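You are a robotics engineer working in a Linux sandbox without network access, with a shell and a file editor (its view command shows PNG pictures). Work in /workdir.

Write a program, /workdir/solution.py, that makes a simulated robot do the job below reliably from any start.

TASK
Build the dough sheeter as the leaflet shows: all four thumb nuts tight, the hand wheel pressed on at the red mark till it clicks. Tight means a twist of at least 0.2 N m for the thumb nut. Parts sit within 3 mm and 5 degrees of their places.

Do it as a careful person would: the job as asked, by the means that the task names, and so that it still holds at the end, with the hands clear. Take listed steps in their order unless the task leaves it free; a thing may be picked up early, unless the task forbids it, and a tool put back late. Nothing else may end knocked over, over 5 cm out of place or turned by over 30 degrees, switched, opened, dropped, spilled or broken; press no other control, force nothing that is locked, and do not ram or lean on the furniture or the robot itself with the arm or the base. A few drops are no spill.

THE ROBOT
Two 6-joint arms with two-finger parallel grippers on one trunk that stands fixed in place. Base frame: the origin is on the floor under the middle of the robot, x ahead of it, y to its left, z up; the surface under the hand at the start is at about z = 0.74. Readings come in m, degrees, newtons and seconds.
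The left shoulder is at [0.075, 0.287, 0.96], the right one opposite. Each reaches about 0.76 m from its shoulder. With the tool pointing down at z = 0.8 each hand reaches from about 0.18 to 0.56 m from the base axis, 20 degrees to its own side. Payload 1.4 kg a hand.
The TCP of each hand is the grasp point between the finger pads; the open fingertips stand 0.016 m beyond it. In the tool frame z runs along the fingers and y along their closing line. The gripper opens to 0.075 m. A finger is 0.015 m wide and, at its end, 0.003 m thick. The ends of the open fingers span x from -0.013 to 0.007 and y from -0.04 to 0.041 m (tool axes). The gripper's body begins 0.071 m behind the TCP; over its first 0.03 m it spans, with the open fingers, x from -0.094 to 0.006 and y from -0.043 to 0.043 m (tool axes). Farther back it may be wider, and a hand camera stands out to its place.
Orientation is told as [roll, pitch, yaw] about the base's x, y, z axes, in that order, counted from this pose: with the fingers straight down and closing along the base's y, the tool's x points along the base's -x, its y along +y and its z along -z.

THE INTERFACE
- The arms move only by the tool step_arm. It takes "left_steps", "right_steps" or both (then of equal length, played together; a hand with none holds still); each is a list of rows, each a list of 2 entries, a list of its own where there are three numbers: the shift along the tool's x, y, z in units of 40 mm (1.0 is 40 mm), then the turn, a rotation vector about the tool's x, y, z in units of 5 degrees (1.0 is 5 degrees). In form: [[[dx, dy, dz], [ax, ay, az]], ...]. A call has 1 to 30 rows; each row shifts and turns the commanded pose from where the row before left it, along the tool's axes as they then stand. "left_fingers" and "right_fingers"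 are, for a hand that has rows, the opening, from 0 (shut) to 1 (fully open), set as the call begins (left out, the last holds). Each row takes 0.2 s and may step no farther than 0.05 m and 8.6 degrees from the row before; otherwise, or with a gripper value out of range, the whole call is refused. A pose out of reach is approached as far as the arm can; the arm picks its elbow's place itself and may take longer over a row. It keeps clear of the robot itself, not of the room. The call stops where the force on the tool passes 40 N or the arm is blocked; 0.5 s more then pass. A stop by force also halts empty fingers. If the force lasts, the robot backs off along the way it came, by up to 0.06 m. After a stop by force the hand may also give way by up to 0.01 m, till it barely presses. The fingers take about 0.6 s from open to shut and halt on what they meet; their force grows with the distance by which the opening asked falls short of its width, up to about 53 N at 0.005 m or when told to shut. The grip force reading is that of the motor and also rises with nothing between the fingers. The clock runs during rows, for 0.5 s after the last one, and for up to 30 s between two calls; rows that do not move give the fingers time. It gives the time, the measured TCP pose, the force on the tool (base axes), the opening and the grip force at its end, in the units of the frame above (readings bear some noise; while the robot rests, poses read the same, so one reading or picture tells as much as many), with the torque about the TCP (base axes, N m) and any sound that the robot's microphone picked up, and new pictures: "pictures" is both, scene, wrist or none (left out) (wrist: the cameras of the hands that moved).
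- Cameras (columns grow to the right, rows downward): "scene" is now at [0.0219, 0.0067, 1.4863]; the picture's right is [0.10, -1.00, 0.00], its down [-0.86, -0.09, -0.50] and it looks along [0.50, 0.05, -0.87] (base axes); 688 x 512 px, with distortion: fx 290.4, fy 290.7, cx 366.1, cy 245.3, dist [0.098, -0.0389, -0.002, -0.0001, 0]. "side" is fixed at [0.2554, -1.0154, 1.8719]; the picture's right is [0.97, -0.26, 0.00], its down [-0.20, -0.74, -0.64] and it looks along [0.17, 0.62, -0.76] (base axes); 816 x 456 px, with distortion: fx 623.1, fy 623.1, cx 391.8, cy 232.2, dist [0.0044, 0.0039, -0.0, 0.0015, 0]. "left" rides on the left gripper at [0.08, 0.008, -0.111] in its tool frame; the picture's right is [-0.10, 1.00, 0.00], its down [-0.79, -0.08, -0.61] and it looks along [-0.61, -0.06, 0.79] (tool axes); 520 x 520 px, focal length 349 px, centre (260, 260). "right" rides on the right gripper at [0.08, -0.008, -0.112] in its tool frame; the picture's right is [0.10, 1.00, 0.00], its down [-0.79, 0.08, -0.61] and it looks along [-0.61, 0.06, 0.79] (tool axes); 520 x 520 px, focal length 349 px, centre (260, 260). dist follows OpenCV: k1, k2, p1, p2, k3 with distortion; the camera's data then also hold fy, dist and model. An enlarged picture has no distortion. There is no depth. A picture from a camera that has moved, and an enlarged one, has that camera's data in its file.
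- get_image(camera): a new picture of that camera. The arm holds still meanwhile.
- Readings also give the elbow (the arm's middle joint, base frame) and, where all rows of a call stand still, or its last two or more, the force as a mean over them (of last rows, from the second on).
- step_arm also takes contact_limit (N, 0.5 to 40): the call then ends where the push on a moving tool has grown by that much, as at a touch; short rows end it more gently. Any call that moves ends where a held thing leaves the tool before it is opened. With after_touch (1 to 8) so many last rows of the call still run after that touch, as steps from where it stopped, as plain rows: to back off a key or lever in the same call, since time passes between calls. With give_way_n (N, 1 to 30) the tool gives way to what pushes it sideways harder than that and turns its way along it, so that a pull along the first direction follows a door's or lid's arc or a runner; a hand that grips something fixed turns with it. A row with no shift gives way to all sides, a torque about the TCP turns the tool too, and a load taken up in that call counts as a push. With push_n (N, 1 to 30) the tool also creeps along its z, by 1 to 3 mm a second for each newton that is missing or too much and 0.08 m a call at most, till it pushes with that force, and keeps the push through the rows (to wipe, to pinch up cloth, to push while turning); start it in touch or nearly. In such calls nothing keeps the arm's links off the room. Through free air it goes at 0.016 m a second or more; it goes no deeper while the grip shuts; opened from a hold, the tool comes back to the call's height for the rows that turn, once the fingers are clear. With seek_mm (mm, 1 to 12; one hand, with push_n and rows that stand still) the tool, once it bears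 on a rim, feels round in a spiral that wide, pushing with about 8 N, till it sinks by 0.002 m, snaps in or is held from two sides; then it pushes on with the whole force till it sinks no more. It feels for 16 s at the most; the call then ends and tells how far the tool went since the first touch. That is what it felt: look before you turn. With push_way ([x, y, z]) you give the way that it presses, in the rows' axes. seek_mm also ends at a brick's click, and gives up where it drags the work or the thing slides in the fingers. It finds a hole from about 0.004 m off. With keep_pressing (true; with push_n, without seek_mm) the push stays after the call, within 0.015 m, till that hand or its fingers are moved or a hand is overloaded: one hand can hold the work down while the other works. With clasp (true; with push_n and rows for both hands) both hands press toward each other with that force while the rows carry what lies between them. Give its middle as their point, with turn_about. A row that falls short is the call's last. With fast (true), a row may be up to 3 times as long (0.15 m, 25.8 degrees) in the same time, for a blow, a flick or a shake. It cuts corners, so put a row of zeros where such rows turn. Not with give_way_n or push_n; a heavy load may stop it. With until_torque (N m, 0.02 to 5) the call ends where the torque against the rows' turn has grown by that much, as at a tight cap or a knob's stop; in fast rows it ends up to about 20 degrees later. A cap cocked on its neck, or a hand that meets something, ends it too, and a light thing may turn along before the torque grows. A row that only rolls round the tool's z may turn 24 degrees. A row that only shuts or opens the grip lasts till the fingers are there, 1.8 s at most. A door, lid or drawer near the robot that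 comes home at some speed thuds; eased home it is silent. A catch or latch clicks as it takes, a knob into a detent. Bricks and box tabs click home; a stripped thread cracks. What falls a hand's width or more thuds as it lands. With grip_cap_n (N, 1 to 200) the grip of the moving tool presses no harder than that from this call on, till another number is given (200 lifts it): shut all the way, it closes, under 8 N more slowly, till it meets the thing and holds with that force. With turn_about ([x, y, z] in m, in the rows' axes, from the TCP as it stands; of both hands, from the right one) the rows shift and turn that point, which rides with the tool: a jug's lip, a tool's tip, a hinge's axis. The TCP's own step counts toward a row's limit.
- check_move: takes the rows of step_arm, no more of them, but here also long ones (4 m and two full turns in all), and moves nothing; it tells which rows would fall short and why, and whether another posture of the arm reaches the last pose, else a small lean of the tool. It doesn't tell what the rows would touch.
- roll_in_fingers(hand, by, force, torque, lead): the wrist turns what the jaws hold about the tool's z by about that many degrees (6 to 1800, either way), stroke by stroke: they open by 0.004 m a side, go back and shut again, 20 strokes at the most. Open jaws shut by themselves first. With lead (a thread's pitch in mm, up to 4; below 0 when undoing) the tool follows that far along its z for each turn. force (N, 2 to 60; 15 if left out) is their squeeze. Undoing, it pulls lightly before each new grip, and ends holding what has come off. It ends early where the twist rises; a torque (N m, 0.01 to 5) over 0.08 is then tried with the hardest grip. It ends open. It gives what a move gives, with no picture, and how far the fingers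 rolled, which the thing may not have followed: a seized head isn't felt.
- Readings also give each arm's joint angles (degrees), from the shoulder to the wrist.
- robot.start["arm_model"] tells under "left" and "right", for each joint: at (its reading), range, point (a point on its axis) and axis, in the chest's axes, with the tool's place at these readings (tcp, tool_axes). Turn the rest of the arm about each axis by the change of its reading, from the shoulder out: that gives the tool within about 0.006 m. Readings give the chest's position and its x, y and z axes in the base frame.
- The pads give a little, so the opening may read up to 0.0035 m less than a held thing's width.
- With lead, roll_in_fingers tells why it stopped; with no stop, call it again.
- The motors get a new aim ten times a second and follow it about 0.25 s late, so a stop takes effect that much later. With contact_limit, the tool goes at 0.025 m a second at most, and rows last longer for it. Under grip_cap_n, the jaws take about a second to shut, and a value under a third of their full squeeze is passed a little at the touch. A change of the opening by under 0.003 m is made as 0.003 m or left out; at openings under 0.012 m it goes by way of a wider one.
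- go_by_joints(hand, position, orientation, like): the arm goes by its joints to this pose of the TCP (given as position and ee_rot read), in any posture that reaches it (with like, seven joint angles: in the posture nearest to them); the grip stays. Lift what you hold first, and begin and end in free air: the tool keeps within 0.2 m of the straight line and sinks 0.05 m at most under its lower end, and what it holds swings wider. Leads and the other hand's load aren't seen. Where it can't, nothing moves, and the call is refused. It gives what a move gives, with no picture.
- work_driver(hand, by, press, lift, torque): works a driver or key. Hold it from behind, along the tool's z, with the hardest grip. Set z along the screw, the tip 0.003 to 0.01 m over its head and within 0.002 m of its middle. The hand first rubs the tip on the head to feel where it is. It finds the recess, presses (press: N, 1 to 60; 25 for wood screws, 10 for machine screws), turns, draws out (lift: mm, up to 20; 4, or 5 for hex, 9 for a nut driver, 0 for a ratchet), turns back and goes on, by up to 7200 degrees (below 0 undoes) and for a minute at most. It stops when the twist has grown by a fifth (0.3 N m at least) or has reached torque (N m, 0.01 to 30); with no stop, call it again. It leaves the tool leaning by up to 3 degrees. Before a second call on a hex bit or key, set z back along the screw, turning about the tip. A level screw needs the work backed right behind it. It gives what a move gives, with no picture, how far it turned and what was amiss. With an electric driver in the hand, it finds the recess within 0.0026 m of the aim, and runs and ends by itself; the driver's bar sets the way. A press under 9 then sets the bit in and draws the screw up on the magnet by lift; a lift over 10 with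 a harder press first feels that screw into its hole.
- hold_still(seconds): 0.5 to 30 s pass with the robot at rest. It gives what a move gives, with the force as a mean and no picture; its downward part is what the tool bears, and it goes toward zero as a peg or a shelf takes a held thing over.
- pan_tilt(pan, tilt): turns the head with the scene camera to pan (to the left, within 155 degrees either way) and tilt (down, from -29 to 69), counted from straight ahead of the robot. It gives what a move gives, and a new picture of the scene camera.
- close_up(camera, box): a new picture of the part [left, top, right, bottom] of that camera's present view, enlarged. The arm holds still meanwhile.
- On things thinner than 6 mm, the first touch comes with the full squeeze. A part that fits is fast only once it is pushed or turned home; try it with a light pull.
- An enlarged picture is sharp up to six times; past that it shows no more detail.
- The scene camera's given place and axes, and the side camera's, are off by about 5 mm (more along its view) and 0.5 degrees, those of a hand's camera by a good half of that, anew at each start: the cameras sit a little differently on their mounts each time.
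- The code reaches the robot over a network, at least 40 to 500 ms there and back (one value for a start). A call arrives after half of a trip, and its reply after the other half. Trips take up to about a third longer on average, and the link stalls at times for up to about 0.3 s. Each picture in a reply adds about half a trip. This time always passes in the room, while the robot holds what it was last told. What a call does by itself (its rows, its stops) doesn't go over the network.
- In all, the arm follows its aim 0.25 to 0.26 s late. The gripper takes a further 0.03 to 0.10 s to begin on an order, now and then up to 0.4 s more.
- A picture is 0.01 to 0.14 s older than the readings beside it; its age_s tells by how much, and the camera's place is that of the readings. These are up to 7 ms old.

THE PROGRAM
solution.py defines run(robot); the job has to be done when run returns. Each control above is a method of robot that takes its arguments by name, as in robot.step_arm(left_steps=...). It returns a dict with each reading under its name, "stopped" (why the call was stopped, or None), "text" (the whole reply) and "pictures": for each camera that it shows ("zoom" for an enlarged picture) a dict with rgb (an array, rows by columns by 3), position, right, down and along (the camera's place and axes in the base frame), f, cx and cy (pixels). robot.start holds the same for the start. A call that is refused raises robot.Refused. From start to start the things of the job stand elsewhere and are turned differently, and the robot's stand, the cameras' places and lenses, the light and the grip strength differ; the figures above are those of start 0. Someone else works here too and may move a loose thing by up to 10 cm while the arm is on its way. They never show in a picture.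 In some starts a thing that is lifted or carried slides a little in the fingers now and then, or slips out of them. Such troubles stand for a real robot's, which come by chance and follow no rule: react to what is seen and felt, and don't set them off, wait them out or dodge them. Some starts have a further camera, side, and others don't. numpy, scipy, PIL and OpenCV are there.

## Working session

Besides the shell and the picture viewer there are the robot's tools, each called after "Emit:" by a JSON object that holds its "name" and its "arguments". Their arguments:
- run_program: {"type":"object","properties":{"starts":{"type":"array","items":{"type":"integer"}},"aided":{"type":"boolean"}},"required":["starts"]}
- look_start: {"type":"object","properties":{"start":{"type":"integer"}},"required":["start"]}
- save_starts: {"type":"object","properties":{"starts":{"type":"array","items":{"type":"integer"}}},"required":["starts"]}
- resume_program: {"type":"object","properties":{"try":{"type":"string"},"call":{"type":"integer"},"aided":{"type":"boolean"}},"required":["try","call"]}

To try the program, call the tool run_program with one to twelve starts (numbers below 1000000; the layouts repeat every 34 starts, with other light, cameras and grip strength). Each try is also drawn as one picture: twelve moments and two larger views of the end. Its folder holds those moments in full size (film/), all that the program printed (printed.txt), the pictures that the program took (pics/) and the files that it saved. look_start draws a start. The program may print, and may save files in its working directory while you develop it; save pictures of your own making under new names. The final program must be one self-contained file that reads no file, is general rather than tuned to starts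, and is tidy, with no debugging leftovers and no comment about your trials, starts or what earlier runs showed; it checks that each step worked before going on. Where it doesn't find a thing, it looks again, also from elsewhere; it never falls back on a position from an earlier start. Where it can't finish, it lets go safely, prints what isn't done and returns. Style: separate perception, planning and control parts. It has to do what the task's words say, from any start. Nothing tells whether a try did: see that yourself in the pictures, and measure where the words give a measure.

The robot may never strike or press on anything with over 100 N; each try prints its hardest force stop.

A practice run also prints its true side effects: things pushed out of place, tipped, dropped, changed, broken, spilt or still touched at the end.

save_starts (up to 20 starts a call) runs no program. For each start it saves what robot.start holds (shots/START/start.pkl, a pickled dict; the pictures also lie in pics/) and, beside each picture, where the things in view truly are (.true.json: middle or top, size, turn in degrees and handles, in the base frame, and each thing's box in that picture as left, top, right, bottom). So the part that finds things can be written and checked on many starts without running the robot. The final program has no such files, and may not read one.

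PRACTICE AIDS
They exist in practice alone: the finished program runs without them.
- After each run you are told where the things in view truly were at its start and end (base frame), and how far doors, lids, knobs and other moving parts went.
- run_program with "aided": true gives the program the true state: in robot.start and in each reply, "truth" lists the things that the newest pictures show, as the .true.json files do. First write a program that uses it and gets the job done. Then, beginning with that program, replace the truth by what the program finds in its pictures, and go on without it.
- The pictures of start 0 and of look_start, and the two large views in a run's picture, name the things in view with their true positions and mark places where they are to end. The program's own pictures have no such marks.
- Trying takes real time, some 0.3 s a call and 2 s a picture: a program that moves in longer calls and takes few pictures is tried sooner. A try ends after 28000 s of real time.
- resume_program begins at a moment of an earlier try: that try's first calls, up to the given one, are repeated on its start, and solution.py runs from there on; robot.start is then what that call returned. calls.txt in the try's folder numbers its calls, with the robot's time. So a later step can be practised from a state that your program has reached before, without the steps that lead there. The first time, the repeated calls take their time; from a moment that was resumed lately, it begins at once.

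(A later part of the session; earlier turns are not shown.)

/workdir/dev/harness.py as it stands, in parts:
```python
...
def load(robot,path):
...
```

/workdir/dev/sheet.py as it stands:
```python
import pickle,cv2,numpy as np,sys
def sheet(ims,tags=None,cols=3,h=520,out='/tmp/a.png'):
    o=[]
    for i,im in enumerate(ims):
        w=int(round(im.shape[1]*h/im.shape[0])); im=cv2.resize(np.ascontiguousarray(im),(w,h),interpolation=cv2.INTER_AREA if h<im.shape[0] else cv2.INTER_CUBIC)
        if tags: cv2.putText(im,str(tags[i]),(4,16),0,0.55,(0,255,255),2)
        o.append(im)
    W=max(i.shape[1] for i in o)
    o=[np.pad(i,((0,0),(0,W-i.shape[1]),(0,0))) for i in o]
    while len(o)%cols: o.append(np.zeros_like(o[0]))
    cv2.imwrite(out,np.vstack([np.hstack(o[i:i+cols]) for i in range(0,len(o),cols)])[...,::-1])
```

```bash
cd /workdir; cat dev/harness.py dev/core.py dev/main_dev.py dev/main_noscrew.py dev/mk.sh dev/lg.sh dev/ov.py dev/p1.py; ls runs shots; df -h /workdir | tail -1
```

```text
import os
os.environ['OMP_NUM_THREADS']=os.environ['OPENBLAS_NUM_THREADS']='1'
from core import *
import core, traceback
cv2.setNumThreads(1)
LOG=open('log.txt','a',buffering=1); N=dict(calls=0,looks=0)
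TRUTH=[]
def log(*a): print(*a,file=LOG)
def f(v,k=1,n=1): return '['+' '.join('%.*f'%(n,x*k) for x in np.ravel(v))+']'
def tw(t): return f(t[:3],1e3)+f(t[3:],1/DEG)
_call=Link.call
def call(self,control,**a):
    t0=time.time()
    try: r=_call(self,control,**a)
    except Setback as e: log('REFUSED',e); raise
    N['calls']+=1
    if r.get('truth') and control=='get_image': TRUTH[:]=r['truth']
    if control not in('get_image','close_up','pan_tilt'):
        h=a.get('hand') or ('right' if 'right_steps' in a else 'left'); o=' '.join('%s=%s'%('f' if 'fingers' in k else k,round(v*75,1) if 'fingers' in k else v) for k,v in a.items() if 'steps' not in k and v is not None and k!='push_way')
        log('  #%d %.0fs(%.0f) %s n%d'%(N['calls'],r['time_s'],time.time()-t0,h[0],len(a.get(h+'_steps',()))),f(r[h+'_position'],1e3),f(r[h+'_ee_rot']),'F',f(r[h+'_wrist_force'],1,0),'T',f(r[h+'_torque'],1,2),'w%.1f g%.0f'%(r[h+'_gripper_width']*1e3,r[h+'_grasp_force']),o or '',r['stopped'] or '',
            {k:v for k,v in r.items() if not k.startswith(('left_','right_','chest','head','stopped','left joints','right joints')) and k not in('stopped','text','time_s','pictures','truth')} or '')
        open('texts.txt','a').write('#%d %s\n'%(N['calls'],r['text']))
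    return r
Link.call=call
_glide=Arm.glide
def glide(self,pose,*a,**k):
    t0=twist_between(self.pose,pose); r=_glide(self,pose,*a,**k); log('     glide',tw(t0),'left',tw(twist_between(self.pose,pose))); return r
Arm.glide=glide
_look=Workshop.look
def look(self,arm,focus=None,*a,**k):
    p0=arm.pose; g0=arm.grip; f0=focus.pose if focus else None
    v=_look(self,arm,focus,*a,**k); N['looks']+=1
    s='  look%d %s ok%d tool%s'%(N['looks'],arm.hand[0],v.located,tw(twist_between(p0,arm.pose)))
    if arm.part: s+=' grip%.2f%s'%(v.shares[arm.part],tw(twist_between(g0,arm.grip)))
    if focus: s+=' focus%.2f%s'%(v.shares.get(focus,-1),tw(twist_between(f0,focus.pose)))
    P=arm.part or focus or N.get('last')
    if P is not None and TRUTH and not isinstance(P,dict):
        c=carry(arm.pose@arm.grip if arm.part else P.pose,(P.shape.low+P.shape.high)/2)
        T=[t for t in TRUTH if KIND.get(t['name'])==P.kind]
        if T: t=min(T,key=lambda t:np.linalg.norm(t['centre']-c)); s+=' EST-TRUE%s ray%s'%(f(c-t['centre'],1e3),f(unit(c-v.pose[:3,3]),1,2))+(' tilt%s'%t['tilt'] if t.get('tilt') else '')
    N['last']=P
    log(s,'low:',' '.join('%s%.2f'%(p.kind[:3],x) for p,x in v.shares.items() if x<0.5))
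    B=[p.body for p in self.world.standing()]; H=[(arm.part.shape,v.pose@inverse(arm.eye.mount)@arm.grip)] if arm.part else []
    im=draw(v,B,H); im=draw(v,H,(),im=im,col=(255,0,255)) if H else im
    os.makedirs('ov',exist_ok=True); cv2.imwrite('ov/%03d.jpg'%N['looks'],im[...,::-1])
    if hasattr(v,'second'):
        u=v.second; im=draw(u,B,H); im=draw(u,H,B,im=im,col=(255,0,255)); im[cv2.resize(u.blind.astype(np.uint8),None,fx=2,fy=2)>0]//=2; cv2.imwrite('ov/h%03d.jpg'%N['looks'],im[...,::-1])
    return v
Workshop.look=look
def traced(name):
    C=Workshop if hasattr(Workshop,name) else Job; fn=getattr(C,name)
    def g(self,*a,**k):
        log(name.upper(),*[x.hand if isinstance(x,Arm) else x.kind+f(x.at,1e3,0) if isinstance(x,Part) else x.name if isinstance(x,Seat) else 'cost%.1f drop%.0f final%d grasp%s'%(x.cost,x.drop*1e3,x.final,f(x.grasp.pose[:3,3],1e3,0)+f(x.grasp.pose[:3,2],1,2)) if isinstance(x,Leg) else 'pull %s cost%.1f %dN way%s z%s'%(x.hand,x.cost,x.press,f(x.way,1e3,0),f(x.start[:3,2],1,2)) if isinstance(x,Pull) else '' for x in a])
        try: return fn(self,*a,**k)
        except Setback as e: log('SETBACK in',name,e); raise
    setattr(C,name,g)
for n in ('take','put_down','lower_onto','complete','calibrate','drag','screw_down','press_on','withdraw','survey'):
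    if hasattr(Job,n): traced(n)
def save(w,tag):
    st=dict(outline=w.world.outline,parts=[(p.kind,p.pose,p.state) for p in w.world.parts],N={k:v for k,v in N.items() if k!='last'},head=w.head,
        arms={h:(a.model.errors,a.model.covariance,a.eye.told,a.eye.mount,a.calibrated,w.world.parts.index(a.part) if a.part else None,a.grip) for h,a in w.arms.items()},legs={h:a.leg and (tuple(a.leg._replace(grasp=tuple(a.leg.grasp)))) for h,a in w.arms.items()})
    st['head']=(w.head.whole.__dict__,w.head.error); pickle.dump(st,open('ck_%s.pkl'%tag,'wb')); log('CHECKPOINT',tag,'call',N['calls'])
def load(robot,path):
    st=pickle.load(open(path,'rb')); N.update(st['N'])
    s0=pickle.load(open('/workdir/shots/0/start.pkl','rb'))
    class R0: start=s0
    w=Job(R0); w.link.robot=robot
    w.link.reading=robot.start if 'left_position' in robot.start else None
    if w.link.reading is None: w.link.call('hold_still',seconds=0.5)
    w.world.outline=st['outline']; w.head.whole=View.__new__(View); w.head.whole.__dict__,w.head.error=st['head']
    for k,p,s in st['parts']: w.world.add(k,p).state=s
    for h,a in w.arms.items():
        a.model.errors,a.model.covariance,a.eye.told,a.eye.mount,a.calibrated,i,a.grip=st['arms'][h]; a.part=None if i is None else w.world.parts[i]
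        l=st.get('legs',{}).get(h)
        if l: a.leg=Leg(*l); a.leg=a.leg._replace(grasp=Grasp(*a.leg.grasp))
    return w
def snap(w,name,at=None,half=0.16):
    whole=View(w.link.call('get_image',camera='scene')['pictures']['scene']); at=w.world.base.at+[0,0,.05] if at is None else at
    hf=half*whole.f/0.8*whole.size/whole.size[0]*1.3; m=whole.project(at)
    z=w.link.call('close_up',camera='scene',box=[int(v) for v in np.r_[m-hf,m+hf]])['pictures']['zoom']; cv2.imwrite(name+'.jpg',z['rgb'][...,::-1])

_survey=Workshop.survey
def survey(self,*a):
    _survey(self,*a); log('WORLD missing',self.world.missing(),[(p.kind[:3],p.state[0],f(p.at,1e3,0)) for p in self.world.parts if p.state!='mounted'])
Workshop.survey=survey
def play(w,first=0,last=18):
    t0=time.time()
    for i,st in list(enumerate(leaflet_steps()))[first:last]:
        save(w,i)
        if not w.complete(st): print('FAILED',i,st.name); break
    else: save(w,i+1); print('ALL DONE')
    try: w.withdraw()
    except Setback as e: print('withdraw',e)
    snap(w,'end'); print('calls',N['calls'],'real %.0f s'%(time.time()-t0))
import sys,os,pickle,time
sys.path[:0]=['/workdir/src','/workdir/dev']
import glob
exec(compile(''.join(open(f).read() for f in sorted(glob.glob('/workdir/src/*.py'))),'/workdir/dev/_all.py','exec'))
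open('/workdir/dev/_all.py','w').write(''.join(open(f).read() for f in sorted(glob.glob('/workdir/src/*.py'))))
from sheet import sheet
np.set_printoptions(precision=4,suppress=True,linewidth=170)
def draw(view,bodies,others=(),k=2,im=None,col=(0,255,0)):
    if im is None: im=cv2.resize(view.rgb,None,fx=k,fy=k,interpolation=cv2.INTER_CUBIC)
    p,t,_=view.visible_edges(bodies,others,most=5000)
    for u in view.project(p): cv2.circle(im,tuple(np.rint(((u+0.5)*k-0.5)*16).astype(int).tolist()),12,col,-1,cv2.LINE_AA,4)
    return im
import json
KIND={'sheeter base':'base','bearing block':'block','gap spacer':'spacer','clamp bar':'clamp','dough board':'board','plain roller':'plain','drive roller':'drive','roller guard':'guard','thumb nut':'nut','hand wheel':'wheel'}
def truth(s):
    th={}
    for f in glob.glob(f'/workdir/shots/{s}/pics/*.true.json'):
        for t in json.load(open(f))['things']: th[(t['name'],tuple(t['centre']))]=t
    out=[]
    for (n,c),t in sorted(th.items()):
        k=KIND[n]; a=(t['yaw']+(0 if k in('board','guard') else 90))*DEG
        p=flat(c[0],c[1],a,0.766 if k in('plain','drive') else 0.74)
        if k=='drive': p=p@frame((-0.0145,0,0))
        out.append((k,p))
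    return out
import sys
sys.path.insert(0,'/workdir/dev')
from harness import *
def run(robot):
    w=Job(robot); w.prepare()
    pickle.dump((w.world.outline,[(p.kind,p.pose) for p in w.world.parts]),open('world.pkl','wb'))
    play(w)
import sys
sys.path.insert(0,'/workdir/dev')
from harness import *
def run(robot):
    Job.screw_down=lambda *a: None
    w=Job(robot); w.prepare()
    pickle.dump((w.world.outline,[(p.kind,p.pose) for p in w.world.parts]),open('world.pkl','wb'))
    play(w)
#!/bin/bash
# mk.sh RUN CK END : resume script
R=$(ls -d /workdir/runs/$1* | tail -1)
cat > /workdir/solution.py <<F
import sys
sys.path.insert(0,'/workdir/dev')
from harness import *
def run(robot):
    play(load(robot,'$R/ck_$2.pkl'),$2,$3)
F
echo $(basename $R) $(grep "CHECKPOINT $2 " $R/log.txt | head -1)
#!/bin/bash
# lg.sh RUN FROM TO : compact log between two patterns
R=$(ls -d /workdir/runs/$1* -d | tail -1)
awk -v a="$2" -v b="$3" '$0~a{p=1} p{print} p&&b!=""&&$0~b&&$0!~a{exit}' $R/log.txt | sed -E "s/ ray\[[^]]*\]//; s/ low: *$//; s/'//g; s/(left|right)_fingers/f/; s/  +/ /g; s/-0\.0\b/0/g; s/\b0\.0\b/0/g" | sed -E "s/ \\{.(left|right) joints allow.*//" | cut -c1-${4:-190}
import sys,cv2,glob
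from sheet import sheet
d=sorted(glob.glob('/workdir/runs/'+sys.argv[1]+'*'))[-1]; a=sys.argv[2:]
ims=[cv2.imread(f'{d}/ov/{int(k):03d}.jpg')[:800,120:920,::-1] if k.isdigit() else cv2.imread(f'{d}/{k}')[...,::-1] for k in a]
sheet(ims,a,min(len(a),3) if len(a)!=4 else 2,{1:800,2:700,4:560}.get(len(a),480))
from core import *
W=pickle.load(open('/tmp/worlds.pkl','rb'))
def world(s):
    w=World(np.array([(0.2,-0.6),(0.2,0.75),(0.95,0.75),(0.95,-0.6)],np.float32))
    f=sorted(glob.glob(f'/workdir/runs/*_start{s}/world.pkl'))
    if f: w.outline,L=pickle.load(open(f[-1],'rb'))
    else: L=W[s] if s in W else truth(s)
    for k,p in L:
        if k!='cradle': w.add(k,p)
    return w
if __name__=='__main__':
  for s in map(int,sys.argv[1:]):
    w=world(s); M={h:ArmModel(h) for h in SIDE}; out=[]; t0=time.time()
    for st in leaflet_steps():
        c=w.of_kind(st.kind,'loose')
        if not c:
            if st.kind!='nut': continue
            c=[w.add('nut',flat(0.3,0.2,0))]
        legs=[(Planner(w,M,p).next_leg(st),p) for p in c]
        leg,p=min(legs,key=lambda l:l[0].cost if l[0] else 99); o=st.kind[:3]+':'
        for k in range(7):
            if leg is None:
                P=Planner(w,M,p); t1=time.time(); pull=plan_pull(P)
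                if pull is None or any(np.isfinite(P.picks(h,p.pose)[0]).any() for h in SIDE):
                    o+='NONE(%.2f,%.2f,%s%s)'%(*p.at[:2],'' if any(np.isfinite(P.picks(h,p.pose)[0]).any() for h in SIDE) else 'P','' if any(np.isfinite(P.mounts(h,st)[0]).any() for h in SIDE) else 'M'); p.pose=w.base.pose@st.poses[0]; break
                o+='<%s%.1f %dN %dmm %d° out%d %.0fs>'%(pull.hand[0],pull.cost,pull.press,np.linalg.norm(pull.way)*1e3,wrapped(yaw_of(pull.goal)-yaw_of(p.pose))/DEG,np.arccos(-pull.start[2,2])/DEG,time.time()-t1); p.pose=pull.goal
            else:
                p.pose=leg.goal; o+=leg.hand[0].upper()+('' if leg.grasp.firm else '*')
                if leg.final: o+='%.1f'%leg.cost+('/%d'%round(np.arccos(min(leg.goal[2,2],1))/DEG) if st.kind=='board' else ''); break
            leg=Planner(w,M,p).next_leg(st)
        p.state='mounted'
        if st.kind=='nut':
            k=plan_stroke(Planner(w,M,p),p.at,leg.hand if leg else None); o+='(NOSTROKE)' if k is None else '(%s%d t%d %.1f)'%(k.hand[0],round(k.angle/DEG),round(np.arccos(-k.start[2,2])/DEG),k.cost); p.pose=shifted(p.pose,-THREAD_LENGTH*UP)
        out.append(o)
    print(s,w.base.at[:2].round(2),' '.join(out),'%.0fs'%(time.time()-t0),flush=True)
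runs:
002_start1
003_start0
004_start0
005_start0
006_start0
007_start12
007_start14
007_start2
007_start7
008_start12
009_start1
009_start11
010_start11
011_start1
011_start11
012_start11
013_start0
014_start11
015_start11
016_start11
017_start11
018_start11
019_start11
020_start11
021_start2
022_start2
023_start2
024_start11
025_start11
026_start1
026_start12
026_start2

shots:
0
1
10
11
12
13
14
15
16
17
18
19
2
3
4
5
6
7
8
9
/dev/vda        252G  2.8G   79G   4% /
```

View /workdir/start0/pics/000_scene.png

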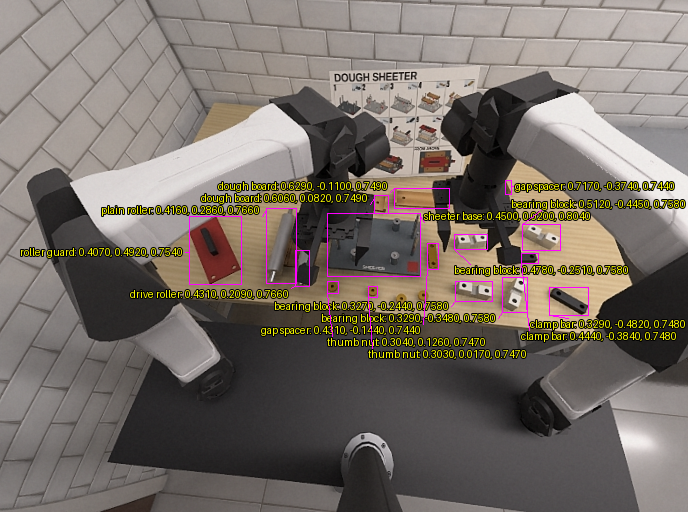

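```bash
cd /workdir; cat runs/026_start12/printed.txt; dev/lg.sh 026_start12 "CHECKPOINT 6 " "" 170 | head -90
```

```text
lower bearing block at the red mark: the part slipped out of the fingers
stuck gap spacer at the red mark [ 63.3612  14.749  -59.6047]
gap spacer at the red mark: a pose is out of reach
gap spacer at the red mark: the part is not where it was
gap spacer at the red mark: the part is not to be seen
gap spacer at the red mark: the part is not to be seen
gap spacer at the red mark: the part is not to be seen
gap spacer at the red mark: the part is not to be seen
FAILED 6 gap spacer at the red mark
calls 347 real 769 s
CHECKPOINT 6 call 264
COMPLETE gap spacer at the red mark
 #265 423s(4) l n18 [69.2 497.1 1002.6] [0.1 -0.9 87.3] F [0 -2 -1] T [0.03 0.04 -0.03] w30.9 g0 
TAKE right spacer[379 -163 740] cost1.3 drop17 final1 grasp[2 -0 19][-0.31 0.00 -0.95]
 #266 427s(3) r n19 [377.5 -170.2 826.5] [0.4 -16.1 -22.3] F [-0 -1 -1] T [0.03 0.01 -0.02] w38.0 g0 f=38.0 
 look73 r ok1 tool[0.2 -0.4 0.2][0.1 0.1 -0.1] focus0.94[-0.3 0.4 0][0 0 -0.1] EST-TRUE[-2.0 4.9 0]
 #268 430s(1) r n7 [378.9 -168.4 773.8] [0.3 -16.7 -22.2] F [-0 -0 0] T [0.01 0.03 -0.01] w38.0 g0 
 glide [0.4 2.0 -53.5][-0.2 -0.5 -0.2] left [-1.1 0.3 -0.3][0.1 0.1 -0.2]
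 look74 r ok1 tool[0.3 -0.3 0.3][0.1 0 0] focus0.89[-0.1 0.1 0][0 0 0.3] EST-TRUE[-2.1 5.0 0]
 #270 433s(1) r n5 [377.8 -167.0 758.0] [0.4 -16.7 -22.1] F [-0 -0 2] T [-0.01 -0.03 -0.02] w38.0 g0 
 glide [-1.5 0.7 -16.5][0 0 0.1] left [-0.5 -0.6 -0.5][-0.1 0.1 0]
 #271 434s(1) r n1 [376.9 -167.4 756.8] [0 -16.8 -22.4] F [0 0 0] T [0.01 0.00 0.00] w38.0 g0 
 glide [-0.5 -0.6 -0.5][-0.1 0.1 0] left [0.4 -0.2 0.7][0.3 0 0.4]
 #272 435s(1) r n1 [377.1 -168.8 757.0] [0 -16.8 -22.4] F [-0 1 0] T [0.01 -0.03 0.00] w38.0 g0 
 glide [0.4 -0.2 0.7][0.3 0 0.4] left [0.2 1.2 0.5][0.3 0 0.4]
 #273 436s(1) r n1 [377.0 -169.4 756.4] [0.2 -16.7 -22.1] F [-1 1 0] T [-0.06 -0.05 -0.02] w22.9 g58 f=0 
 #274 438s(4) r n7 [376.4 -169.8 805.9] [0 -16.5 -22.0] F [-0 -1 -2] T [0.04 -0.01 -0.01] w22.9 g58 
 glide [0 0 50.0][0 0 0] left [0.7 0.2 0][0.1 -0.3 0]
 look75 r ok1 tool[-0.4 0.4 -0.3][0 0.1 0.1] grip0.86[-1.3 0 0.3][0.1 0.1 0] EST-TRUE[-1.8 5.0 0.9]
LOWER_ONTO right gap spacer at the red mark cost1.3 drop17 final1 grasp[2 -0 19][-0.31 0.00 -0.95]
 #276 442s(5) r n13 [453.5 4.5 896.7] [0.9 -17.3 8.8] F [1 -0 -1] T [-0.04 0.03 -0.04] w22.9 g58 
 look76 r ok1 tool[0.2 -0.1 -0.1][0.1 0 0.2] grip0.83[-0.3 0 0.8][0.2 -0.7 0] EST-TRUE[-0.6 4.0 -0.7]
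 #278 444s(1) r n1 [452.8 6.1 890.3] [1.0 -16.3 8.8] F [-2 -2 -2] T [-0.01 -0.01 0.03] w22.9 g57 
 glide [-0.6 1.0 -6.3][0 1.0 -0.1] left [0.1 -0.5 0.2][0.1 0 -0.1]
 look77 r ok1 tool[0.3 -0.4 -0.1][0 0 0] grip0.78[-0.2 0 0.2][0 -0.1 0] EST-TRUE[-1.1 4.1 -1.5] tilt1
 #280 446s(2) r n5 [451.1 6.3 875.3] [0.9 -16.1 8.8] F [0 1 -0] T [0.01 -0.02 0.00] w22.9 g58 contact_limit=15 
 glide [-0.4 -0.2 -14.5][0.1 0.1 -0.1] left [1.3 -0.3 0.5][0.2 -0.1 0]
 look78 r ok1 tool[0.2 -0.6 -0.2][0 0.1 -0.1] grip0.82[-0.1 0 0.3][0 0 0] EST-TRUE[-1.4 4.7 -1.0] tilt1
 #282 450s(4) r n8 [453.3 6.3 841.9] [1.3 -16.3 8.6] F [-3 -3 -1] T [0.00 0.00 0.03] w22.9 g58 contact_limit=15 
 glide [0.8 0.2 -33.0][0.3 -0.1 0] left [-1.6 0.4 0.4][-0.2 0 0.1]
 look79 r ok1 tool[-0.4 0.7 0][0 0 0.1] grip0.83[-0.1 0 0.1][0 0 0.1] EST-TRUE[-0.2 4.3 -1.4] tilt1
 #284 452s(3) r n5 [451.8 7.6 826.8] [1.2 -16.2 8.8] F [-0 -0 0] T [-0.01 0.00 0.00] w22.9 g58 contact_limit=15 
 glide [-1.3 -0.3 -17.9][-0.2 0 0.2] left [0.2 -1.5 -2.7][-0.1 -0.1 0]
 look80 r ok1 tool[0.7 -0.7 0.4][0 0 -0.1] grip0.71[0 0 0][0 -0.1 0] EST-TRUE[-1.0 4.9 -1.1] tilt1
SETBACK in lower_onto a pose is out of reach
WITHDRAW
 #286 455s(3) r n7 [452.5 7.1 873.4] [1.2 -16.2 8.7] F [-0 -0 -2] T [-0.01 -0.01 -0.03] w22.9 g58 
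 glide [0 0 50.0][0 0 0] left [-0.4 0.2 3.3][0 0 0.1]
PUT_DOWN right 
 #287 458s(7) r n11 [438.5 -64.5 844.8] [32.8 -19.8 -24.1] F [1 26 19] T [-0.17 -0.33 0.92] w25.2 g58 
 look81 r ok0 tool[0 0 0][0 0 0] grip0.35[0 0 0][0 0 0] EST-TRUE[-3.2 -7.9 -17.4] tilt19 low: spa0.35 bas0.10 pla0.05 boa0.18 boa0.00 blo0.11
 #289 465s(10) r n18 [441.1 -50.4 837.0] [38.3 -19.5 -22.9] F [-7 -7 14] T [-0.01 -0.26 0.31] w23.9 g58 stopped in row 18 (right hand): the force on the tool passed its l
 glide [-62.5 -102.8 -82.1][-26.7 15.5 -8.4] left [-65.1 -116.9 -74.1][-31.8 16.9 -11.3]
 look82 r ok0 tool[0 0 0][0 0 0] grip0.23[0 0 0][0 0 0] EST-TRUE[-0.6 7.6 -6.6] tilt9 low: spa0.23 bas0.09 pla0.14 boa0.31 boa0.13 blo0.12
 #291 474s(22) r n30 [439.0 -59.1 831.1] [35.2 -19.8 -24.6] F [4 15 14] T [0.32 -0.01 0.81] w23.4 g58 {stops so far: 1, the hardest at 42 N}
 #292 479s(10) r n26 [440.2 -49.1 834.8] [39.5 -16.8 -25.5] F [-5 -7 8] T [0.68 -0.57 0.38] w21.3 g58 stopped in row 22 (right hand): the arm was blocked (hand on somethi
 glide [-65.1 -116.9 -80.1][-31.8 16.9 -11.3] left [-64.2 -118.2 -77.8][-33.8 15.9 -8.3]
 #293 480s(2) r n1 [438.6 -61.4 822.4] [34.9 -17.1 -27.1] F [-1 1 -0] T [0.02 0.02 0.00] w37.2 g0 f=36.8 {stops so far: 2, the hardest at 42 N}
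 #294 482s(2) r n7 [436.9 -62.2 868.7] [34.2 -16.8 -27.0] F [-0 -0 -1] T [-0.03 -0.01 -0.01] w37.2 g0 {stops so far: 2, the hardest at 42 N}
 glide [0 0 50.0][0 0 0] left [1.8 0.5 3.3][0.5 -0.6 0.1]
 #295 488s(3) r n23 [71.5 -498.1 1003.0] [0.1 -1.1 -87.0] F [1 -2 -1] T [-0.05 0.02 -0.02] w37.2 g0 {stops so far: 2, the hardest at 42 N}
SURVEY 
WORLD missing {} [(lea, l, [656 135 745]), (bas, l, [438 117 740]), (gua, l, [566 601 740]), (dri, l, [470 374 766]), (whe, l, [574 -135 740]), (blo, l, [285 -298 740]), 
TAKE right spacer[452 -41 740] cost5.4 drop0 final0 grasp[1 0 17][0.00 0.00 -1.00]
 #305 502s(7) r n25 [465.0 -80.1 840.4] [-5.4 -1.5 0.2] F [6 -16 21] T [1.13 0.04 -0.37] w35.9 g0 f=38.0 {stops so far: 2, the hardest at 42 N}
 look83 r ok0 tool[0 0 0][0 0 0] focus0.49[0 0 0][0 0 0] EST-TRUE[5.3 4.3 -48.0] low: bas0.08 pla0.10 boa0.00 blo0.08 spa0.49
SETBACK in take the part is not where it was
WITHDRAW
 #307 506s(6) r n5 [458.8 -74.0 861.5] [-4.9 0.7 1.0] F [0 -8 -3] T [-0.01 0.08 -0.12] w36.7 g0 {stops so far: 2, the hardest at 42 N}
 glide [0 0 35.0][0 0 0] left [6.5 -6.1 14.2][-0.5 -2.2 -0.8]
 #308 507s(3) r n4 [459.9 -72.0 873.6] [-3.1 -0.1 0] F [2 -2 -1] T [-0.10 -0.02 -0.03] w36.9 g0 {stops so far: 2, the hardest at 42 N}
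 glide [6.5 -6.1 14.2][-0.5 -2.2 -0.8] left [5.4 -8.2 2.0][-2.3 -1.4 0.1]
 #309 513s(6) r n24 [69.1 -488.7 974.2] [0.9 2.4 -87.7] F [0 -1 1] T [-0.04 0.04 -0.04] w37.2 g0 {stops so far: 2, the hardest at 42 N}
SURVEY 
WORLD missing {spacer: 1} [(lea, l, [656 135 745]), (bas, l, [438 117 740]), (gua, l, [566 601 740]), (dri, l, [470 374 766]), (whe, l, [574 -135 740]), (blo, l, [285 -29
WITHDRAW
SURVEY 
WORLD missing {spacer: 1} [(lea, l, [656 135 745]), (bas, l, [438 117 740]), (gua, l, [566 601 740]), (dri, l, [470 374 766]), (whe, l, [574 -135 740]), (blo, l, [285 -29
WITHDRAW
SURVEY 
WORLD missing {spacer: 1} [(lea, l, [656 135 745]), (bas, l, [438 117 740]), (gua, l, [566 601 740]), (dri, l, [470 374 766]), (whe, l, [574 -135 740]), (blo, l, [286 -29
WITHDRAW
SURVEY 
WORLD missing {spacer: 1} [(lea, l, [656 135 745]), (bas, l, [438 117 740]), (gua, l, [566 601 740]), (dri, l, [470 374 766]), (whe, l, [574 -135 740]), (blo, l, [286 -29
WITHDRAW
```

```bash
cd /workdir; cat runs/026_start2/printed.txt; dev/lg.sh 026_start2 "CHECKPOINT 6 " "" 170 | head -90
```

```text
gap spacer at the red mark: the part is not where it was
gap spacer at the red mark: no hand gets at the part
gap spacer at the red mark: no hand gets at the part
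gap spacer at the red mark: no hand gets at the part
gap spacer at the red mark: no hand gets at the part
gap spacer at the red mark: no hand gets at the part
FAILED 6 gap spacer at the red mark
calls 280 real 683 s
CHECKPOINT 6 call 209
COMPLETE gap spacer at the red mark
DRAG spacer[732 -37 740] pull left cost2.8 8N way[-89 45 0] z[0.68 -0.34 -0.64]
 #210 380s(8) l n26 [704.9 -16.7 822.0] [52.0 2.5 -118.8] F [3 -2 -2] T [0.05 0.01 -0.02] w0.0 g41 f=0 
 look65 l ok1 tool[-0.6 0.3 -1.3][0.1 0.2 0] focus0.87[5.3 -2.6 0][0 0 0.5] EST-TRUE[6.6 -3.4 0]
 #212 383s(2) l n6 [714.8 -20.6 791.8] [54.0 2.7 -118.3] F [-2 1 1] T [-0.01 -0.05 0.02] w0.0 g41 
 glide [6.5 -2.0 -35.5][0 -0.4 0.5] left [-4.3 1.8 -5.6][0.7 1.5 0.1]
 look66 l ok1 tool[-1.5 -0.5 -2.4][0 0.3 0] focus0.76[6.7 -6.6 0][0 0 -0.2] EST-TRUE[13.3 -10.0 0]
DRAG spacer[744 -46 740] pull right cost7.3 8N way[-56 -21 0] z[0.72 0.27 -0.64]
 #214 394s(9) l n30 [247.8 622.7 991.6] [8.1 -12.5 32.1] F [1 2 0] T [-0.01 -0.01 0.00] w0.0 g41 
 #215 396s(3) l n10 [71.4 500.1 1015.9] [1.5 -1.9 86.9] F [1 1 1] T [0.01 0.01 -0.02] w0.0 g40 
CALIBRATE right
 #216 401s(5) r n18 [400.8 -221.5 960.8] [0.1 -8.0 9.8] F [-2 -1 -1] T [0.00 -0.02 -0.01] w75.0 g0 f=75.0 
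 #218 405s(3) r n12 [440.0 -80.4 961.4] [-0.3 -15.0 69.9] F [-3 -1 0] T [-0.01 0.02 0.01] w75.0 g0 f=75.0 
 #220 411s(4) r n22 [460.9 -279.3 938.4] [-0.1 -19.7 -54.5] F [-2 -0 -1] T [0.05 0.01 -0.02] w75.0 g0 f=75.0 
 look67 r ok1 tool[-4.6 -2.3 -1.7][-1.3 2.2 2.0] EST-TRUE[13.3 -10.0 0] low: spa0.48
 look68 r ok1 tool[-1.8 -1.8 0.6][-0.2 0.9 0] EST-TRUE[13.3 -10.0 0] low: blo0.12 spa0.40
 look69 r ok1 tool[2.7 3.0 -2.3][0.4 -0.1 0.3] EST-TRUE[13.3 -10.0 0]
 #222 422s(8) r n29 [718.8 -37.7 840.9] [-52.7 1.5 111.7] F [-1 -0 0] T [0.02 0.00 0.00] w0.0 g43 f=0 
 look70 r ok1 tool[3.9 -10.5 -6.2][-1.0 0.5 -0.1] focus0.97[-5.4 1.2 0][0 0 -0.3] EST-TRUE[7.9 -8.8 0] low: blo0.19
 #224 425s(2) r n7 [709.6 -20.8 791.3] [-53.1 0.5 112.1] F [-4 -2 1] T [0.02 -0.05 0.03] w0.0 g43 
 glide [-9.3 14.0 -49.9][1.1 -0.3 0.2] left [-1.1 -1.7 -0.6][0.1 -0.2 -0.2]
 look71 r ok1 tool[-1.6 -0.4 -1.2][0 0.1 0] focus0.91[-1.4 -0.6 0][0 0 0.1] EST-TRUE[6.5 -9.3 0] low: blo0.22
DRAG spacer[737 -45 740] pull left cost3.5 8N way[-89 45 0] z[0.68 -0.35 -0.64]
 #226 436s(9) r n30 [170.1 -593.8 975.0] [-3.4 -9.8 -50.2] F [1 -2 0] T [-0.02 0.00 0.01] w0.0 g43 
 #227 438s(2) r n7 [68.3 -501.7 996.1] [0.1 -0.8 -86.9] F [-1 -0 0] T [0.00 0.01 -0.01] w0.0 g43 
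 #228 446s(6) l n30 [726.5 227.4 867.5] [43.3 -8.4 -88.5] F [3 -1 -0] T [0.01 0.02 0.03] w0.0 g41 f=0 
 #229 448s(3) l n8 [709.2 -18.2 827.3] [52.7 2.6 -119.1] F [0 -1 0] T [-0.01 0.02 -0.01] w0.0 g41 f=0 
 look72 l ok0 tool[0 0 0][0 0 0] focus0.00[0 0 0][0 0 0] EST-TRUE[-56.5 44.7 0] low: spa0.00
SETBACK in drag the part is not where it was
WITHDRAW
 #231 452s(2) l n5 [709.1 -18.6 859.7] [52.6 2.6 -119.2] F [-2 1 0] T [-0.04 -0.01 0.01] w0.0 g41 
 glide [0 0 35.0][0 0 0] left [0.3 0.8 2.6][-0.1 -0.1 0.1]
 #232 459s(5) l n30 [193.3 600.0 992.8] [4.5 -10.7 43.6] F [0 3 1] T [-0.02 -0.02 0.00] w0.0 g41 
 #233 462s(2) l n8 [69.7 499.2 1003.1] [0.1 -1.1 86.8] F [0 0 1] T [-0.01 0.02 0.02] w0.0 g40 
SURVEY 
WORLD missing {} [(lea, l, [718 262 745]), (bas, l, [450 218 740]), (gua, l, [505 620 740]), (dri, l, [455 413 766]), (whe, l, [583 -109 740]), (blo, l, [875 84 740]), (b
WITHDRAW
SURVEY 
WORLD missing {} [(lea, l, [718 262 745]), (bas, l, [450 218 740]), (gua, l, [505 620 740]), (dri, l, [455 413 766]), (whe, l, [583 -109 740]), (blo, l, [875 84 740]), (b
WITHDRAW
SURVEY 
WORLD missing {} [(lea, l, [718 262 745]), (bas, l, [450 218 740]), (gua, l, [505 620 740]), (dri, l, [455 413 766]), (whe, l, [583 -109 740]), (blo, l, [875 84 740]), (b
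WITHDRAW
SURVEY 
WORLD missing {} [(lea, l, [718 262 745]), (bas, l, [450 218 740]), (gua, l, [505 620 740]), (dri, l, [455 413 766]), (whe, l, [583 -109 740]), (blo, l, [875 84 740]), (b
WITHDRAW
SURVEY 
WORLD missing {} [(lea, l, [718 262 745]), (bas, l, [450 218 740]), (gua, l, [505 620 740]), (dri, l, [455 413 766]), (whe, l, [583 -109 740]), (blo, l, [875 84 740]), (b
WITHDRAW
```

```bash
cd /workdir; ls runs/026_start2 runs/026_start2/film; ls runs/026_start2/pics | tail -20; tail -c 1500 runs/026_start2/calls.txt; grep -n "^#22[4-9]" -A14 runs/026_start2/texts.txt | cut -c1-220 | head -70
```

```text
runs/026_start2:
calls.txt
ck_0.pkl
ck_1.pkl
ck_2.pkl
ck_3.pkl
ck_4.pkl
ck_5.pkl
ck_6.pkl
end.jpg
film
film.png
log.txt
ov
pics
printed.txt
solution.py
texts.txt
world.pkl

runs/026_start2/film:
00_0s.png
01_31s.png
02_70s.png
03_94s.png
04_122s.png
05_153s.png
06_203s.png
07_258s.png
08_331s.png
09_422s.png
10_486s.png
11_521s.png
308_zoom.json
308_zoom.png
309_zoom.json
309_zoom.png
310_zoom.json
310_zoom.png
311_zoom.json
311_zoom.png
312_zoom.json
312_zoom.png
313_zoom.json
313_zoom.png
314_zoom.json
314_zoom.png
315_zoom.json
315_zoom.png
316_scene.json
316_scene.png
317_zoom.json
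317_zoom.png
210 380.0 s step_arm
211 380.4 s get_image
212 382.9 s step_arm
213 383.3 s get_image
214 393.5 s step_arm
215 396.5 s step_arm
216 401.1 s step_arm
217 401.5 s get_image
218 405.3 s step_arm
219 405.8 s get_image
220 411.4 s step_arm
221 411.9 s get_image
222 421.8 s step_arm
223 422.3 s get_image
224 425.4 s step_arm
225 425.9 s get_image
226 435.7 s step_arm
227 438.2 s step_arm
228 445.5 s step_arm
229 448.0 s step_arm
230 448.5 s get_image
231 451.8 s step_arm
232 458.9 s step_arm
233 461.6 s step_arm
234 463.0 s pan_tilt
235 463.6 s close_up
236 464.4 s close_up
237 465.0 s close_up
238 465.7 s close_up
239 466.4 s close_up
240 467.1 s close_up
241 467.8 s close_up
242 468.4 s close_up
243 474.9 s pan_tilt
244 475.6 s close_up
245 476.2 s close_up
246 476.9 s close_up
247 477.5 s close_up
248 478.2 s close_up
249 478.9 s close_up
250 479.5 s close_up
251 480.2 s close_up
252 486.4 s pan_tilt
253 487.0 s close_up
254 487.7 s close_up
255 488.3 s close_up
256 489.0 s close_up
257 489.7 s close_up
258 490.4 s close_up
259 491.0 s close_up
260 491.7 s close_up
261 497.7 s pan_tilt
262 498.4 s close_up
263 499.0 s close_up
264 499.7 s close_up
265 500.4 s close_up
266 501.1 s close_up
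267 501.8 s close_up
268 502.4 s close_up
269 503.1 s close_up
270 510.5 s pan_tilt
271 511.2 s close_up
272 511.8 s close_up
273 512.5 s close_up
274 513.2 s close_up
275 513.9 s close_up
276 514.5 s close_up
277 515.2 s close_up
278 515.8 s close_up
279 520.2 s get_image
280 520.9 s close_up
2906:#224 time_s: 425.4
2907-left_position: [0.0716, 0.4993, 1.0158]
2908-left_ee_rot: [1.4, -1.8, 87.0]
2909-left_wrist_force: [0.4, 0.2, 0.0]
2910-left_torque: [-0.01, 0.01, 0.03]
2911-left_gripper_width: 0.0
2912-left_grasp_force: 41.1
2913-left_joint angles: [-85.7, -7.3, 0.0, 103.0, 82.5, 91.5, 1.2]
2914-left_elbow: [0.059, 0.286, 1.2221]
2915-right_position: [0.7096, -0.0208, 0.7913]
2916-right_ee_rot: [-53.1, 0.5, 112.1]
2917-right_wrist_force: [-4.2, -1.5, 1.1]
2918-right_torque: [0.02, -0.05, 0.03]
2919-right_gripper_width: 0.0
2920-right_grasp_force: 42.8
--
2927:#226 time_s: 435.7
2928-left_position: [0.0716, 0.4993, 1.0159]
2929-left_ee_rot: [1.4, -1.8, 87.0]
2930-left_wrist_force: [0.1, 0.4, -0.2]
2931-left_torque: [-0.01, 0.01, 0.01]
2932-left_gripper_width: 0.0
2933-left_grasp_force: 40.6
2934-left_joint angles: [-85.7, -7.3, 0.0, 103.0, 82.5, 91.5, 1.2]
2935-left_elbow: [0.059, 0.286, 1.2221]
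2936-right_position: [0.1701, -0.5938, 0.975]
2937-right_ee_rot: [-3.4, -9.8, -50.2]
2938-right_wrist_force: [0.7, -1.5, 0.1]
2939-right_torque: [-0.02, 0.0, 0.01]
2940-right_gripper_width: 0.0
2941-right_grasp_force: 42.8
--
2948:#227 time_s: 438.2
2949-left_position: [0.0716, 0.4993, 1.0159]
2950-left_ee_rot: [1.4, -1.8, 87.0]
2951-left_wrist_force: [1.1, 0.7, 0.2]
2952-left_torque: [0.0, -0.03, 0.01]
2953-left_gripper_width: 0.0
2954-left_grasp_force: 41.0
2955-left_joint angles: [-85.7, -7.3, 0.0, 103.0, 82.5, 91.5, 1.2]
2956-left_elbow: [0.059, 0.286, 1.2221]
2957-right_position: [0.0683, -0.5017, 0.9961]
2958-right_ee_rot: [0.1, -0.8, -86.9]
2959-right_wrist_force: [-0.7, -0.2, 0.1]
2960-right_torque: [0.0, 0.01, -0.01]
2961-right_gripper_width: 0.0
2962-right_grasp_force: 43.1
--
2969:#228 time_s: 445.5
2970-left_position: [0.7265, 0.2274, 0.8675]
2971-left_ee_rot: [43.3, -8.4, -88.5]
2972-left_wrist_force: [2.7, -0.6, -0.4]
2973-left_torque: [0.01, 0.02, 0.03]
2974-left_gripper_width: 0.0
2975-left_grasp_force: 41.3
2976-left_joint angles: [10.4, 65.3, 0.0, 43.7, 27.1, 92.1, -75.7]
2977-left_elbow: [0.3161, 0.2531, 1.0699]
2978-right_position: [0.0682, -0.5017, 0.9961]
2979-right_ee_rot: [0.0, -0.8, -86.9]
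2980-right_wrist_force: [0.2, 0.4, 0.6]
2981-right_torque: [0.01, 0.01, 0.01]
2982-right_gripper_width: 0.0
2983-right_grasp_force: 43.1
--
2990:#229 time_s: 448.0
2991-left_position: [0.7092, -0.0182, 0.8273]
2992-left_ee_rot: [52.7, 2.6, -119.1]
2993-left_wrist_force: [0.5, -0.6, 0.0]
2994-left_torque: [-0.01, 0.02, -0.01]
2995-left_gripper_width: 0.0
```

```bash
cd /workdir; grep WORLD runs/026_start2/log.txt | sed -n '1p;2p' | sed "s/'//g"; cd dev; python ov.py 026_start2 65 66 68 70 71 72
```

```text
WORLD missing {} [(lea, l, [718 262 745]), (bas, l, [450 218 740]), (gua, l, [505 620 740]), (dri, l, [455 413 766]), (pla, l, [451 491 766]), (boa, l, [610 229 740]), (boa, l, [571 18 740]), (whe, l, [583 -109 740]), (blo, l, [875 84 740]), (blo, l, [512 -251 740]), (blo, l, [313 0 740]), (blo, l, [301 -99 740]), (cla, l, [388 -163 740]), (cla, l, [411 48 740]), (spa, l, [434 -54 740]), (spa, l, [732 -37 740]), (nut, l, [292 275 740]), (nut, l, [308 352 740]), (nut, l, [319 206 740]), (nut, l, [318 148 740]), (cra, l, [453 452 740])]
WORLD missing {} [(lea, l, [718 262 745]), (bas, l, [450 218 740]), (gua, l, [505 620 740]), (dri, l, [455 413 766]), (whe, l, [583 -109 740]), (blo, l, [875 84 740]), (blo, l, [512 -251 740]), (cla, l, [388 -163 740]), (cla, l, [411 48 740]), (spa, l, [795 -91 740]), (nut, l, [292 275 740]), (nut, l, [308 352 740]), (nut, l, [319 206 740]), (nut, l, [318 148 740]), (cra, l, [453 452 740])]
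```

View /tmp/a.png

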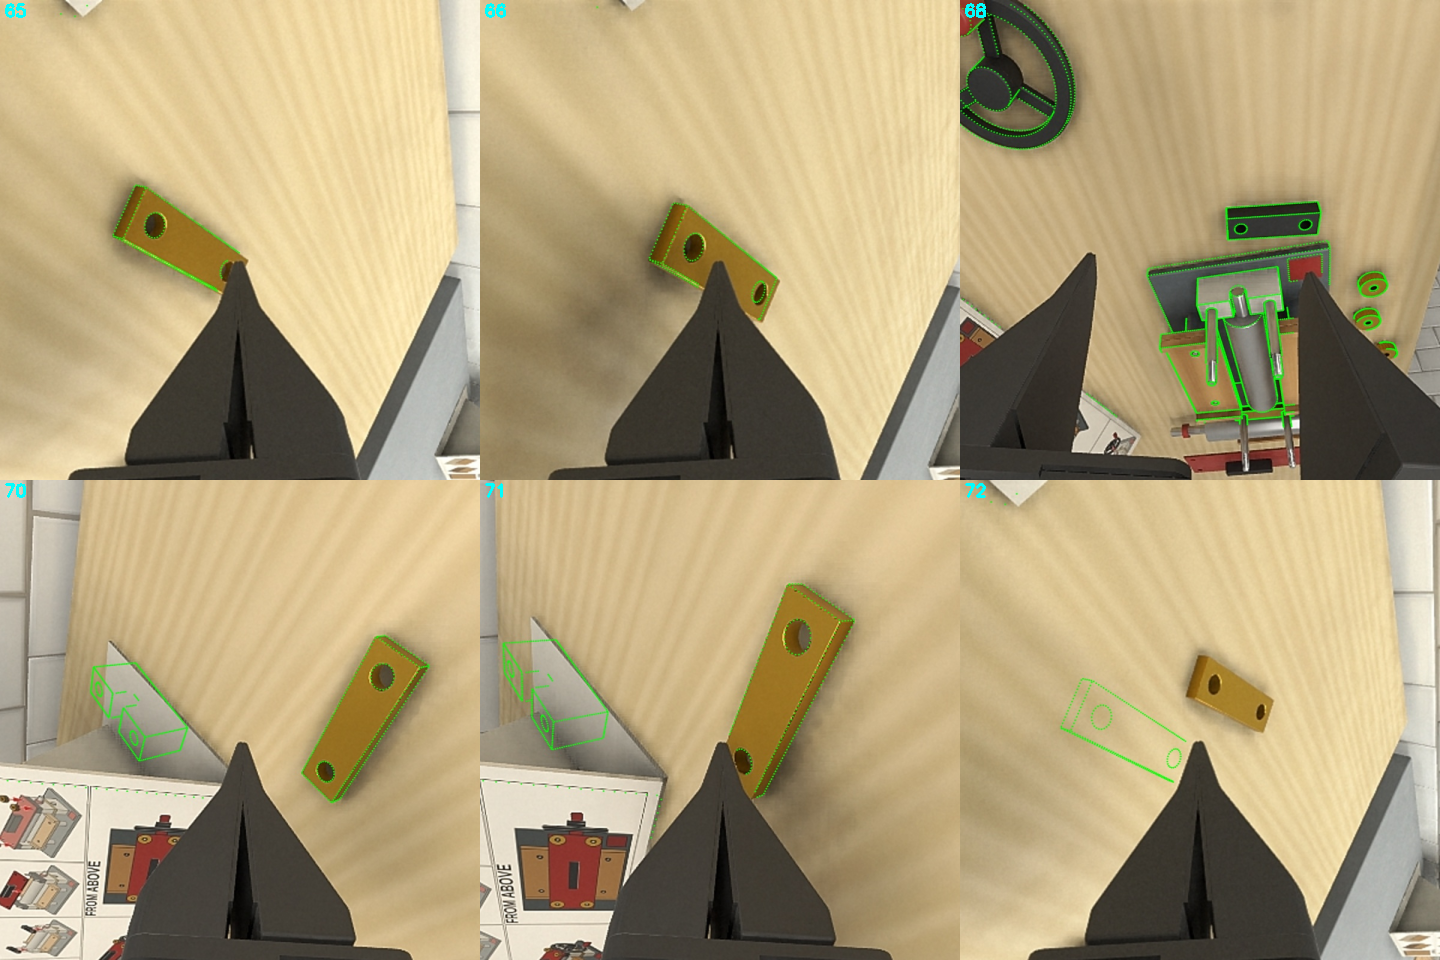

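```bash
cd /workdir; ls runs/026_start1/pics | grep -n scene | head -20; cat runs/026_start1/pics/$(ls runs/026_start1/pics | grep zoom.json | head -1); echo; cat runs/026_start1/printed.txt; grep -c TAKE runs/026_start*/log.txt; grep -n "slipped" -B4 runs/026_start1/log.txt runs/026_start12/log.txt | cut -c1-260; python - <<'E'
import json,glob
th={}
for f in glob.glob('/workdir/shots/2/pics/*.true.json'):
    for t in json.load(open(f))['things']: th[(t['name'],tuple(t['centre']))]=t
for k,t in sorted(th.items()): print(k,t['yaw'])
print(t)
E
```

```text
5:000_scene.json
6:000_scene.png
9:004_scene.json
10:004_scene.png
39:038_scene.json
40:038_scene.png
59:053_scene.json
60:053_scene.png
125:144_scene.json
126:144_scene.png
305:413_scene.json
306:413_scene.png
343:454_scene.json
344:454_scene.png
361:463_scene.json
362:463_scene.png
379:472_scene.json
380:472_scene.png
397:481_scene.json
398:481_scene.png
{"position": [0.0265, 0.0101, 1.4915], "right": [0.1387, -0.9903, 0.0], "down": [-0.8202, -0.1149, -0.5605], "along": [0.555, 0.0777, -0.8282], "f": 1155.6, "cx": 1029.0, "cy": 136.9, "age_s": 0.047}
lower bearing block away from the red mark: the part slipped out of the fingers
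lower bearing block away from the red mark: the part is not where it was
plain roller: the part is not to be seen
stuck far dough board [-0.0441 -0.6173 -1.0275]
upper bearing block away from the red mark: the part slipped out of the fingers
upper bearing block at the red mark: the part is not to be seen
upper bearing block at the red mark: the part is not to be seen
upper bearing block at the red mark: the part is not to be seen
upper bearing block at the red mark: the part is not to be seen
upper bearing block at the red mark: the part is not to be seen
upper bearing block at the red mark: the part is not where it was
FAILED 8 upper bearing block at the red mark
calls 465 real 943 s
runs/026_start1/log.txt:16
runs/026_start12/log.txt:10
runs/026_start2/log.txt:7
runs/026_start1/log.txt-27-     glide [0.0 0.0 50.0][0.0 0.0 0.0] left [0.7 -0.2 1.8][-0.3 -0.2 0.0]
runs/026_start1/log.txt-28-  look6 l ok1 tool[-1.0 0.3 -0.1][0.1 0.1 -0.1] grip0.76[2.2 0.4 -0.4][0.2 -0.1 0.8] EST-TRUE[12.9 -0.8 -0.0] ray[-0.34 -0.59 -0.73] low: 
runs/026_start1/log.txt-29-LOWER_ONTO left lower bearing block away from the red mark cost1.5 drop21 final1 grasp[-14 -0 38][-0.31 0.00 -0.95]
runs/026_start1/log.txt-30-  #28 56s(4) l n30 [393.0 46.2 878.7] [1.7 -19.0 -68.5] F [2 0 -1] T [-0.03 0.01 -0.02] w0.0 g40  stopped in row 14 (left hand): the held thing left the tool; the commanded pose is now the measured one 
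runs/026_start1/log.txt:31:SETBACK in lower_onto the part slipped out of the fingers
--
runs/026_start1/log.txt-531-  #370 515s(1) l n1 [347.0 -144.9 780.9] [-3.9 1.0 44.8] F [0 0 -0] T [0.01 -0.03 0.01] w38.0 g0   
runs/026_start1/log.txt-532-     glide [-0.0 0.1 1.7][-0.3 -0.2 -0.1] left [-0.0 -0.4 1.2][-0.3 -0.2 -0.2]
runs/026_start1/log.txt-533-  #371 516s(2) l n1 [347.2 -144.8 781.1] [-4.4 1.0 44.8] F [1 -3 -0] T [0.03 -0.01 0.00] w23.5 g51 f=0.0  
runs/026_start1/log.txt-534-  #372 518s(2) l n7 [347.9 -144.6 828.8] [-4.4 1.0 44.8] F [-0 2 -1] T [0.00 -0.01 0.01] w0.0 g39  stopped in row 7 (left hand): the held thing left the tool; the commanded pose is now the measured one 
runs/026_start1/log.txt:535:SETBACK in take the part slipped out of the fingers
--
runs/026_start12/log.txt-63-  #48 95s(1) l n1 [297.7 -127.0 782.8] [0.8 -21.4 -95.6] F [2 -3 -0] T [0.02 0.02 0.01] w37.7 g0   
runs/026_start12/log.txt-64-     glide [-0.2 0.3 1.0][0.1 -0.3 0.0] left [0.3 1.1 0.4][-0.2 -0.2 0.2]
runs/026_start12/log.txt-65-  #49 97s(2) l n1 [297.7 -125.9 781.8] [0.7 -21.3 -95.4] F [0 1 0] T [0.00 0.00 0.02] w23.7 g58 f=0.0  
runs/026_start12/log.txt-66-  #50 98s(2) l n7 [297.0 -125.7 821.9] [0.6 -21.2 -95.5] F [1 0 -0] T [-0.04 0.02 -0.04] w0.0 g44  stopped in row 6 (left hand): the held thing left the tool; the commanded pose is now the measured one 
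runs/026_start12/log.txt:67:SETBACK in take the part slipped out of the fingers
('bearing block', (0.3, -0.097, 0.758)) -28.0
('bearing block', (0.312, 0.003, 0.758)) 152.0
('bearing block', (0.428, -0.325, 0.758)) -170.0
('bearing block', (0.51, -0.25, 0.758)) -121.0
('clamp bar', (0.387, -0.161, 0.748)) -2.0
('clamp bar', (0.411, 0.05, 0.748)) -97.0
('dough board', (0.57, 0.02, 0.749)) -173.0
('dough board', (0.61, 0.23, 0.749)) 82.0
('drive roller', (0.47, 0.415, 0.766)) -88.0
('gap spacer', (0.433, -0.052, 0.744)) -30.0
('gap spacer', (0.731, -0.036, 0.744)) -169.0
('plain roller', (0.452, 0.493, 0.766)) -88.0
('roller guard', (0.506, 0.622, 0.754)) -178.0
('sheeter base', (0.45, 0.22, 0.804)) -90.0
('thumb nut', (0.292, 0.278, 0.747)) -129.0
('thumb nut', (0.308, 0.354, 0.747)) 72.0
{'name': 'thumb nut', 'centre': [0.308, 0.354, 0.747], 'size': [0.027, 0.027, 0.015], 'yaw': 72.0, 'tilt': 0, 'foot_top_z': [0.74, 0.755], 'box': [349, 76, 378, 107]}
```

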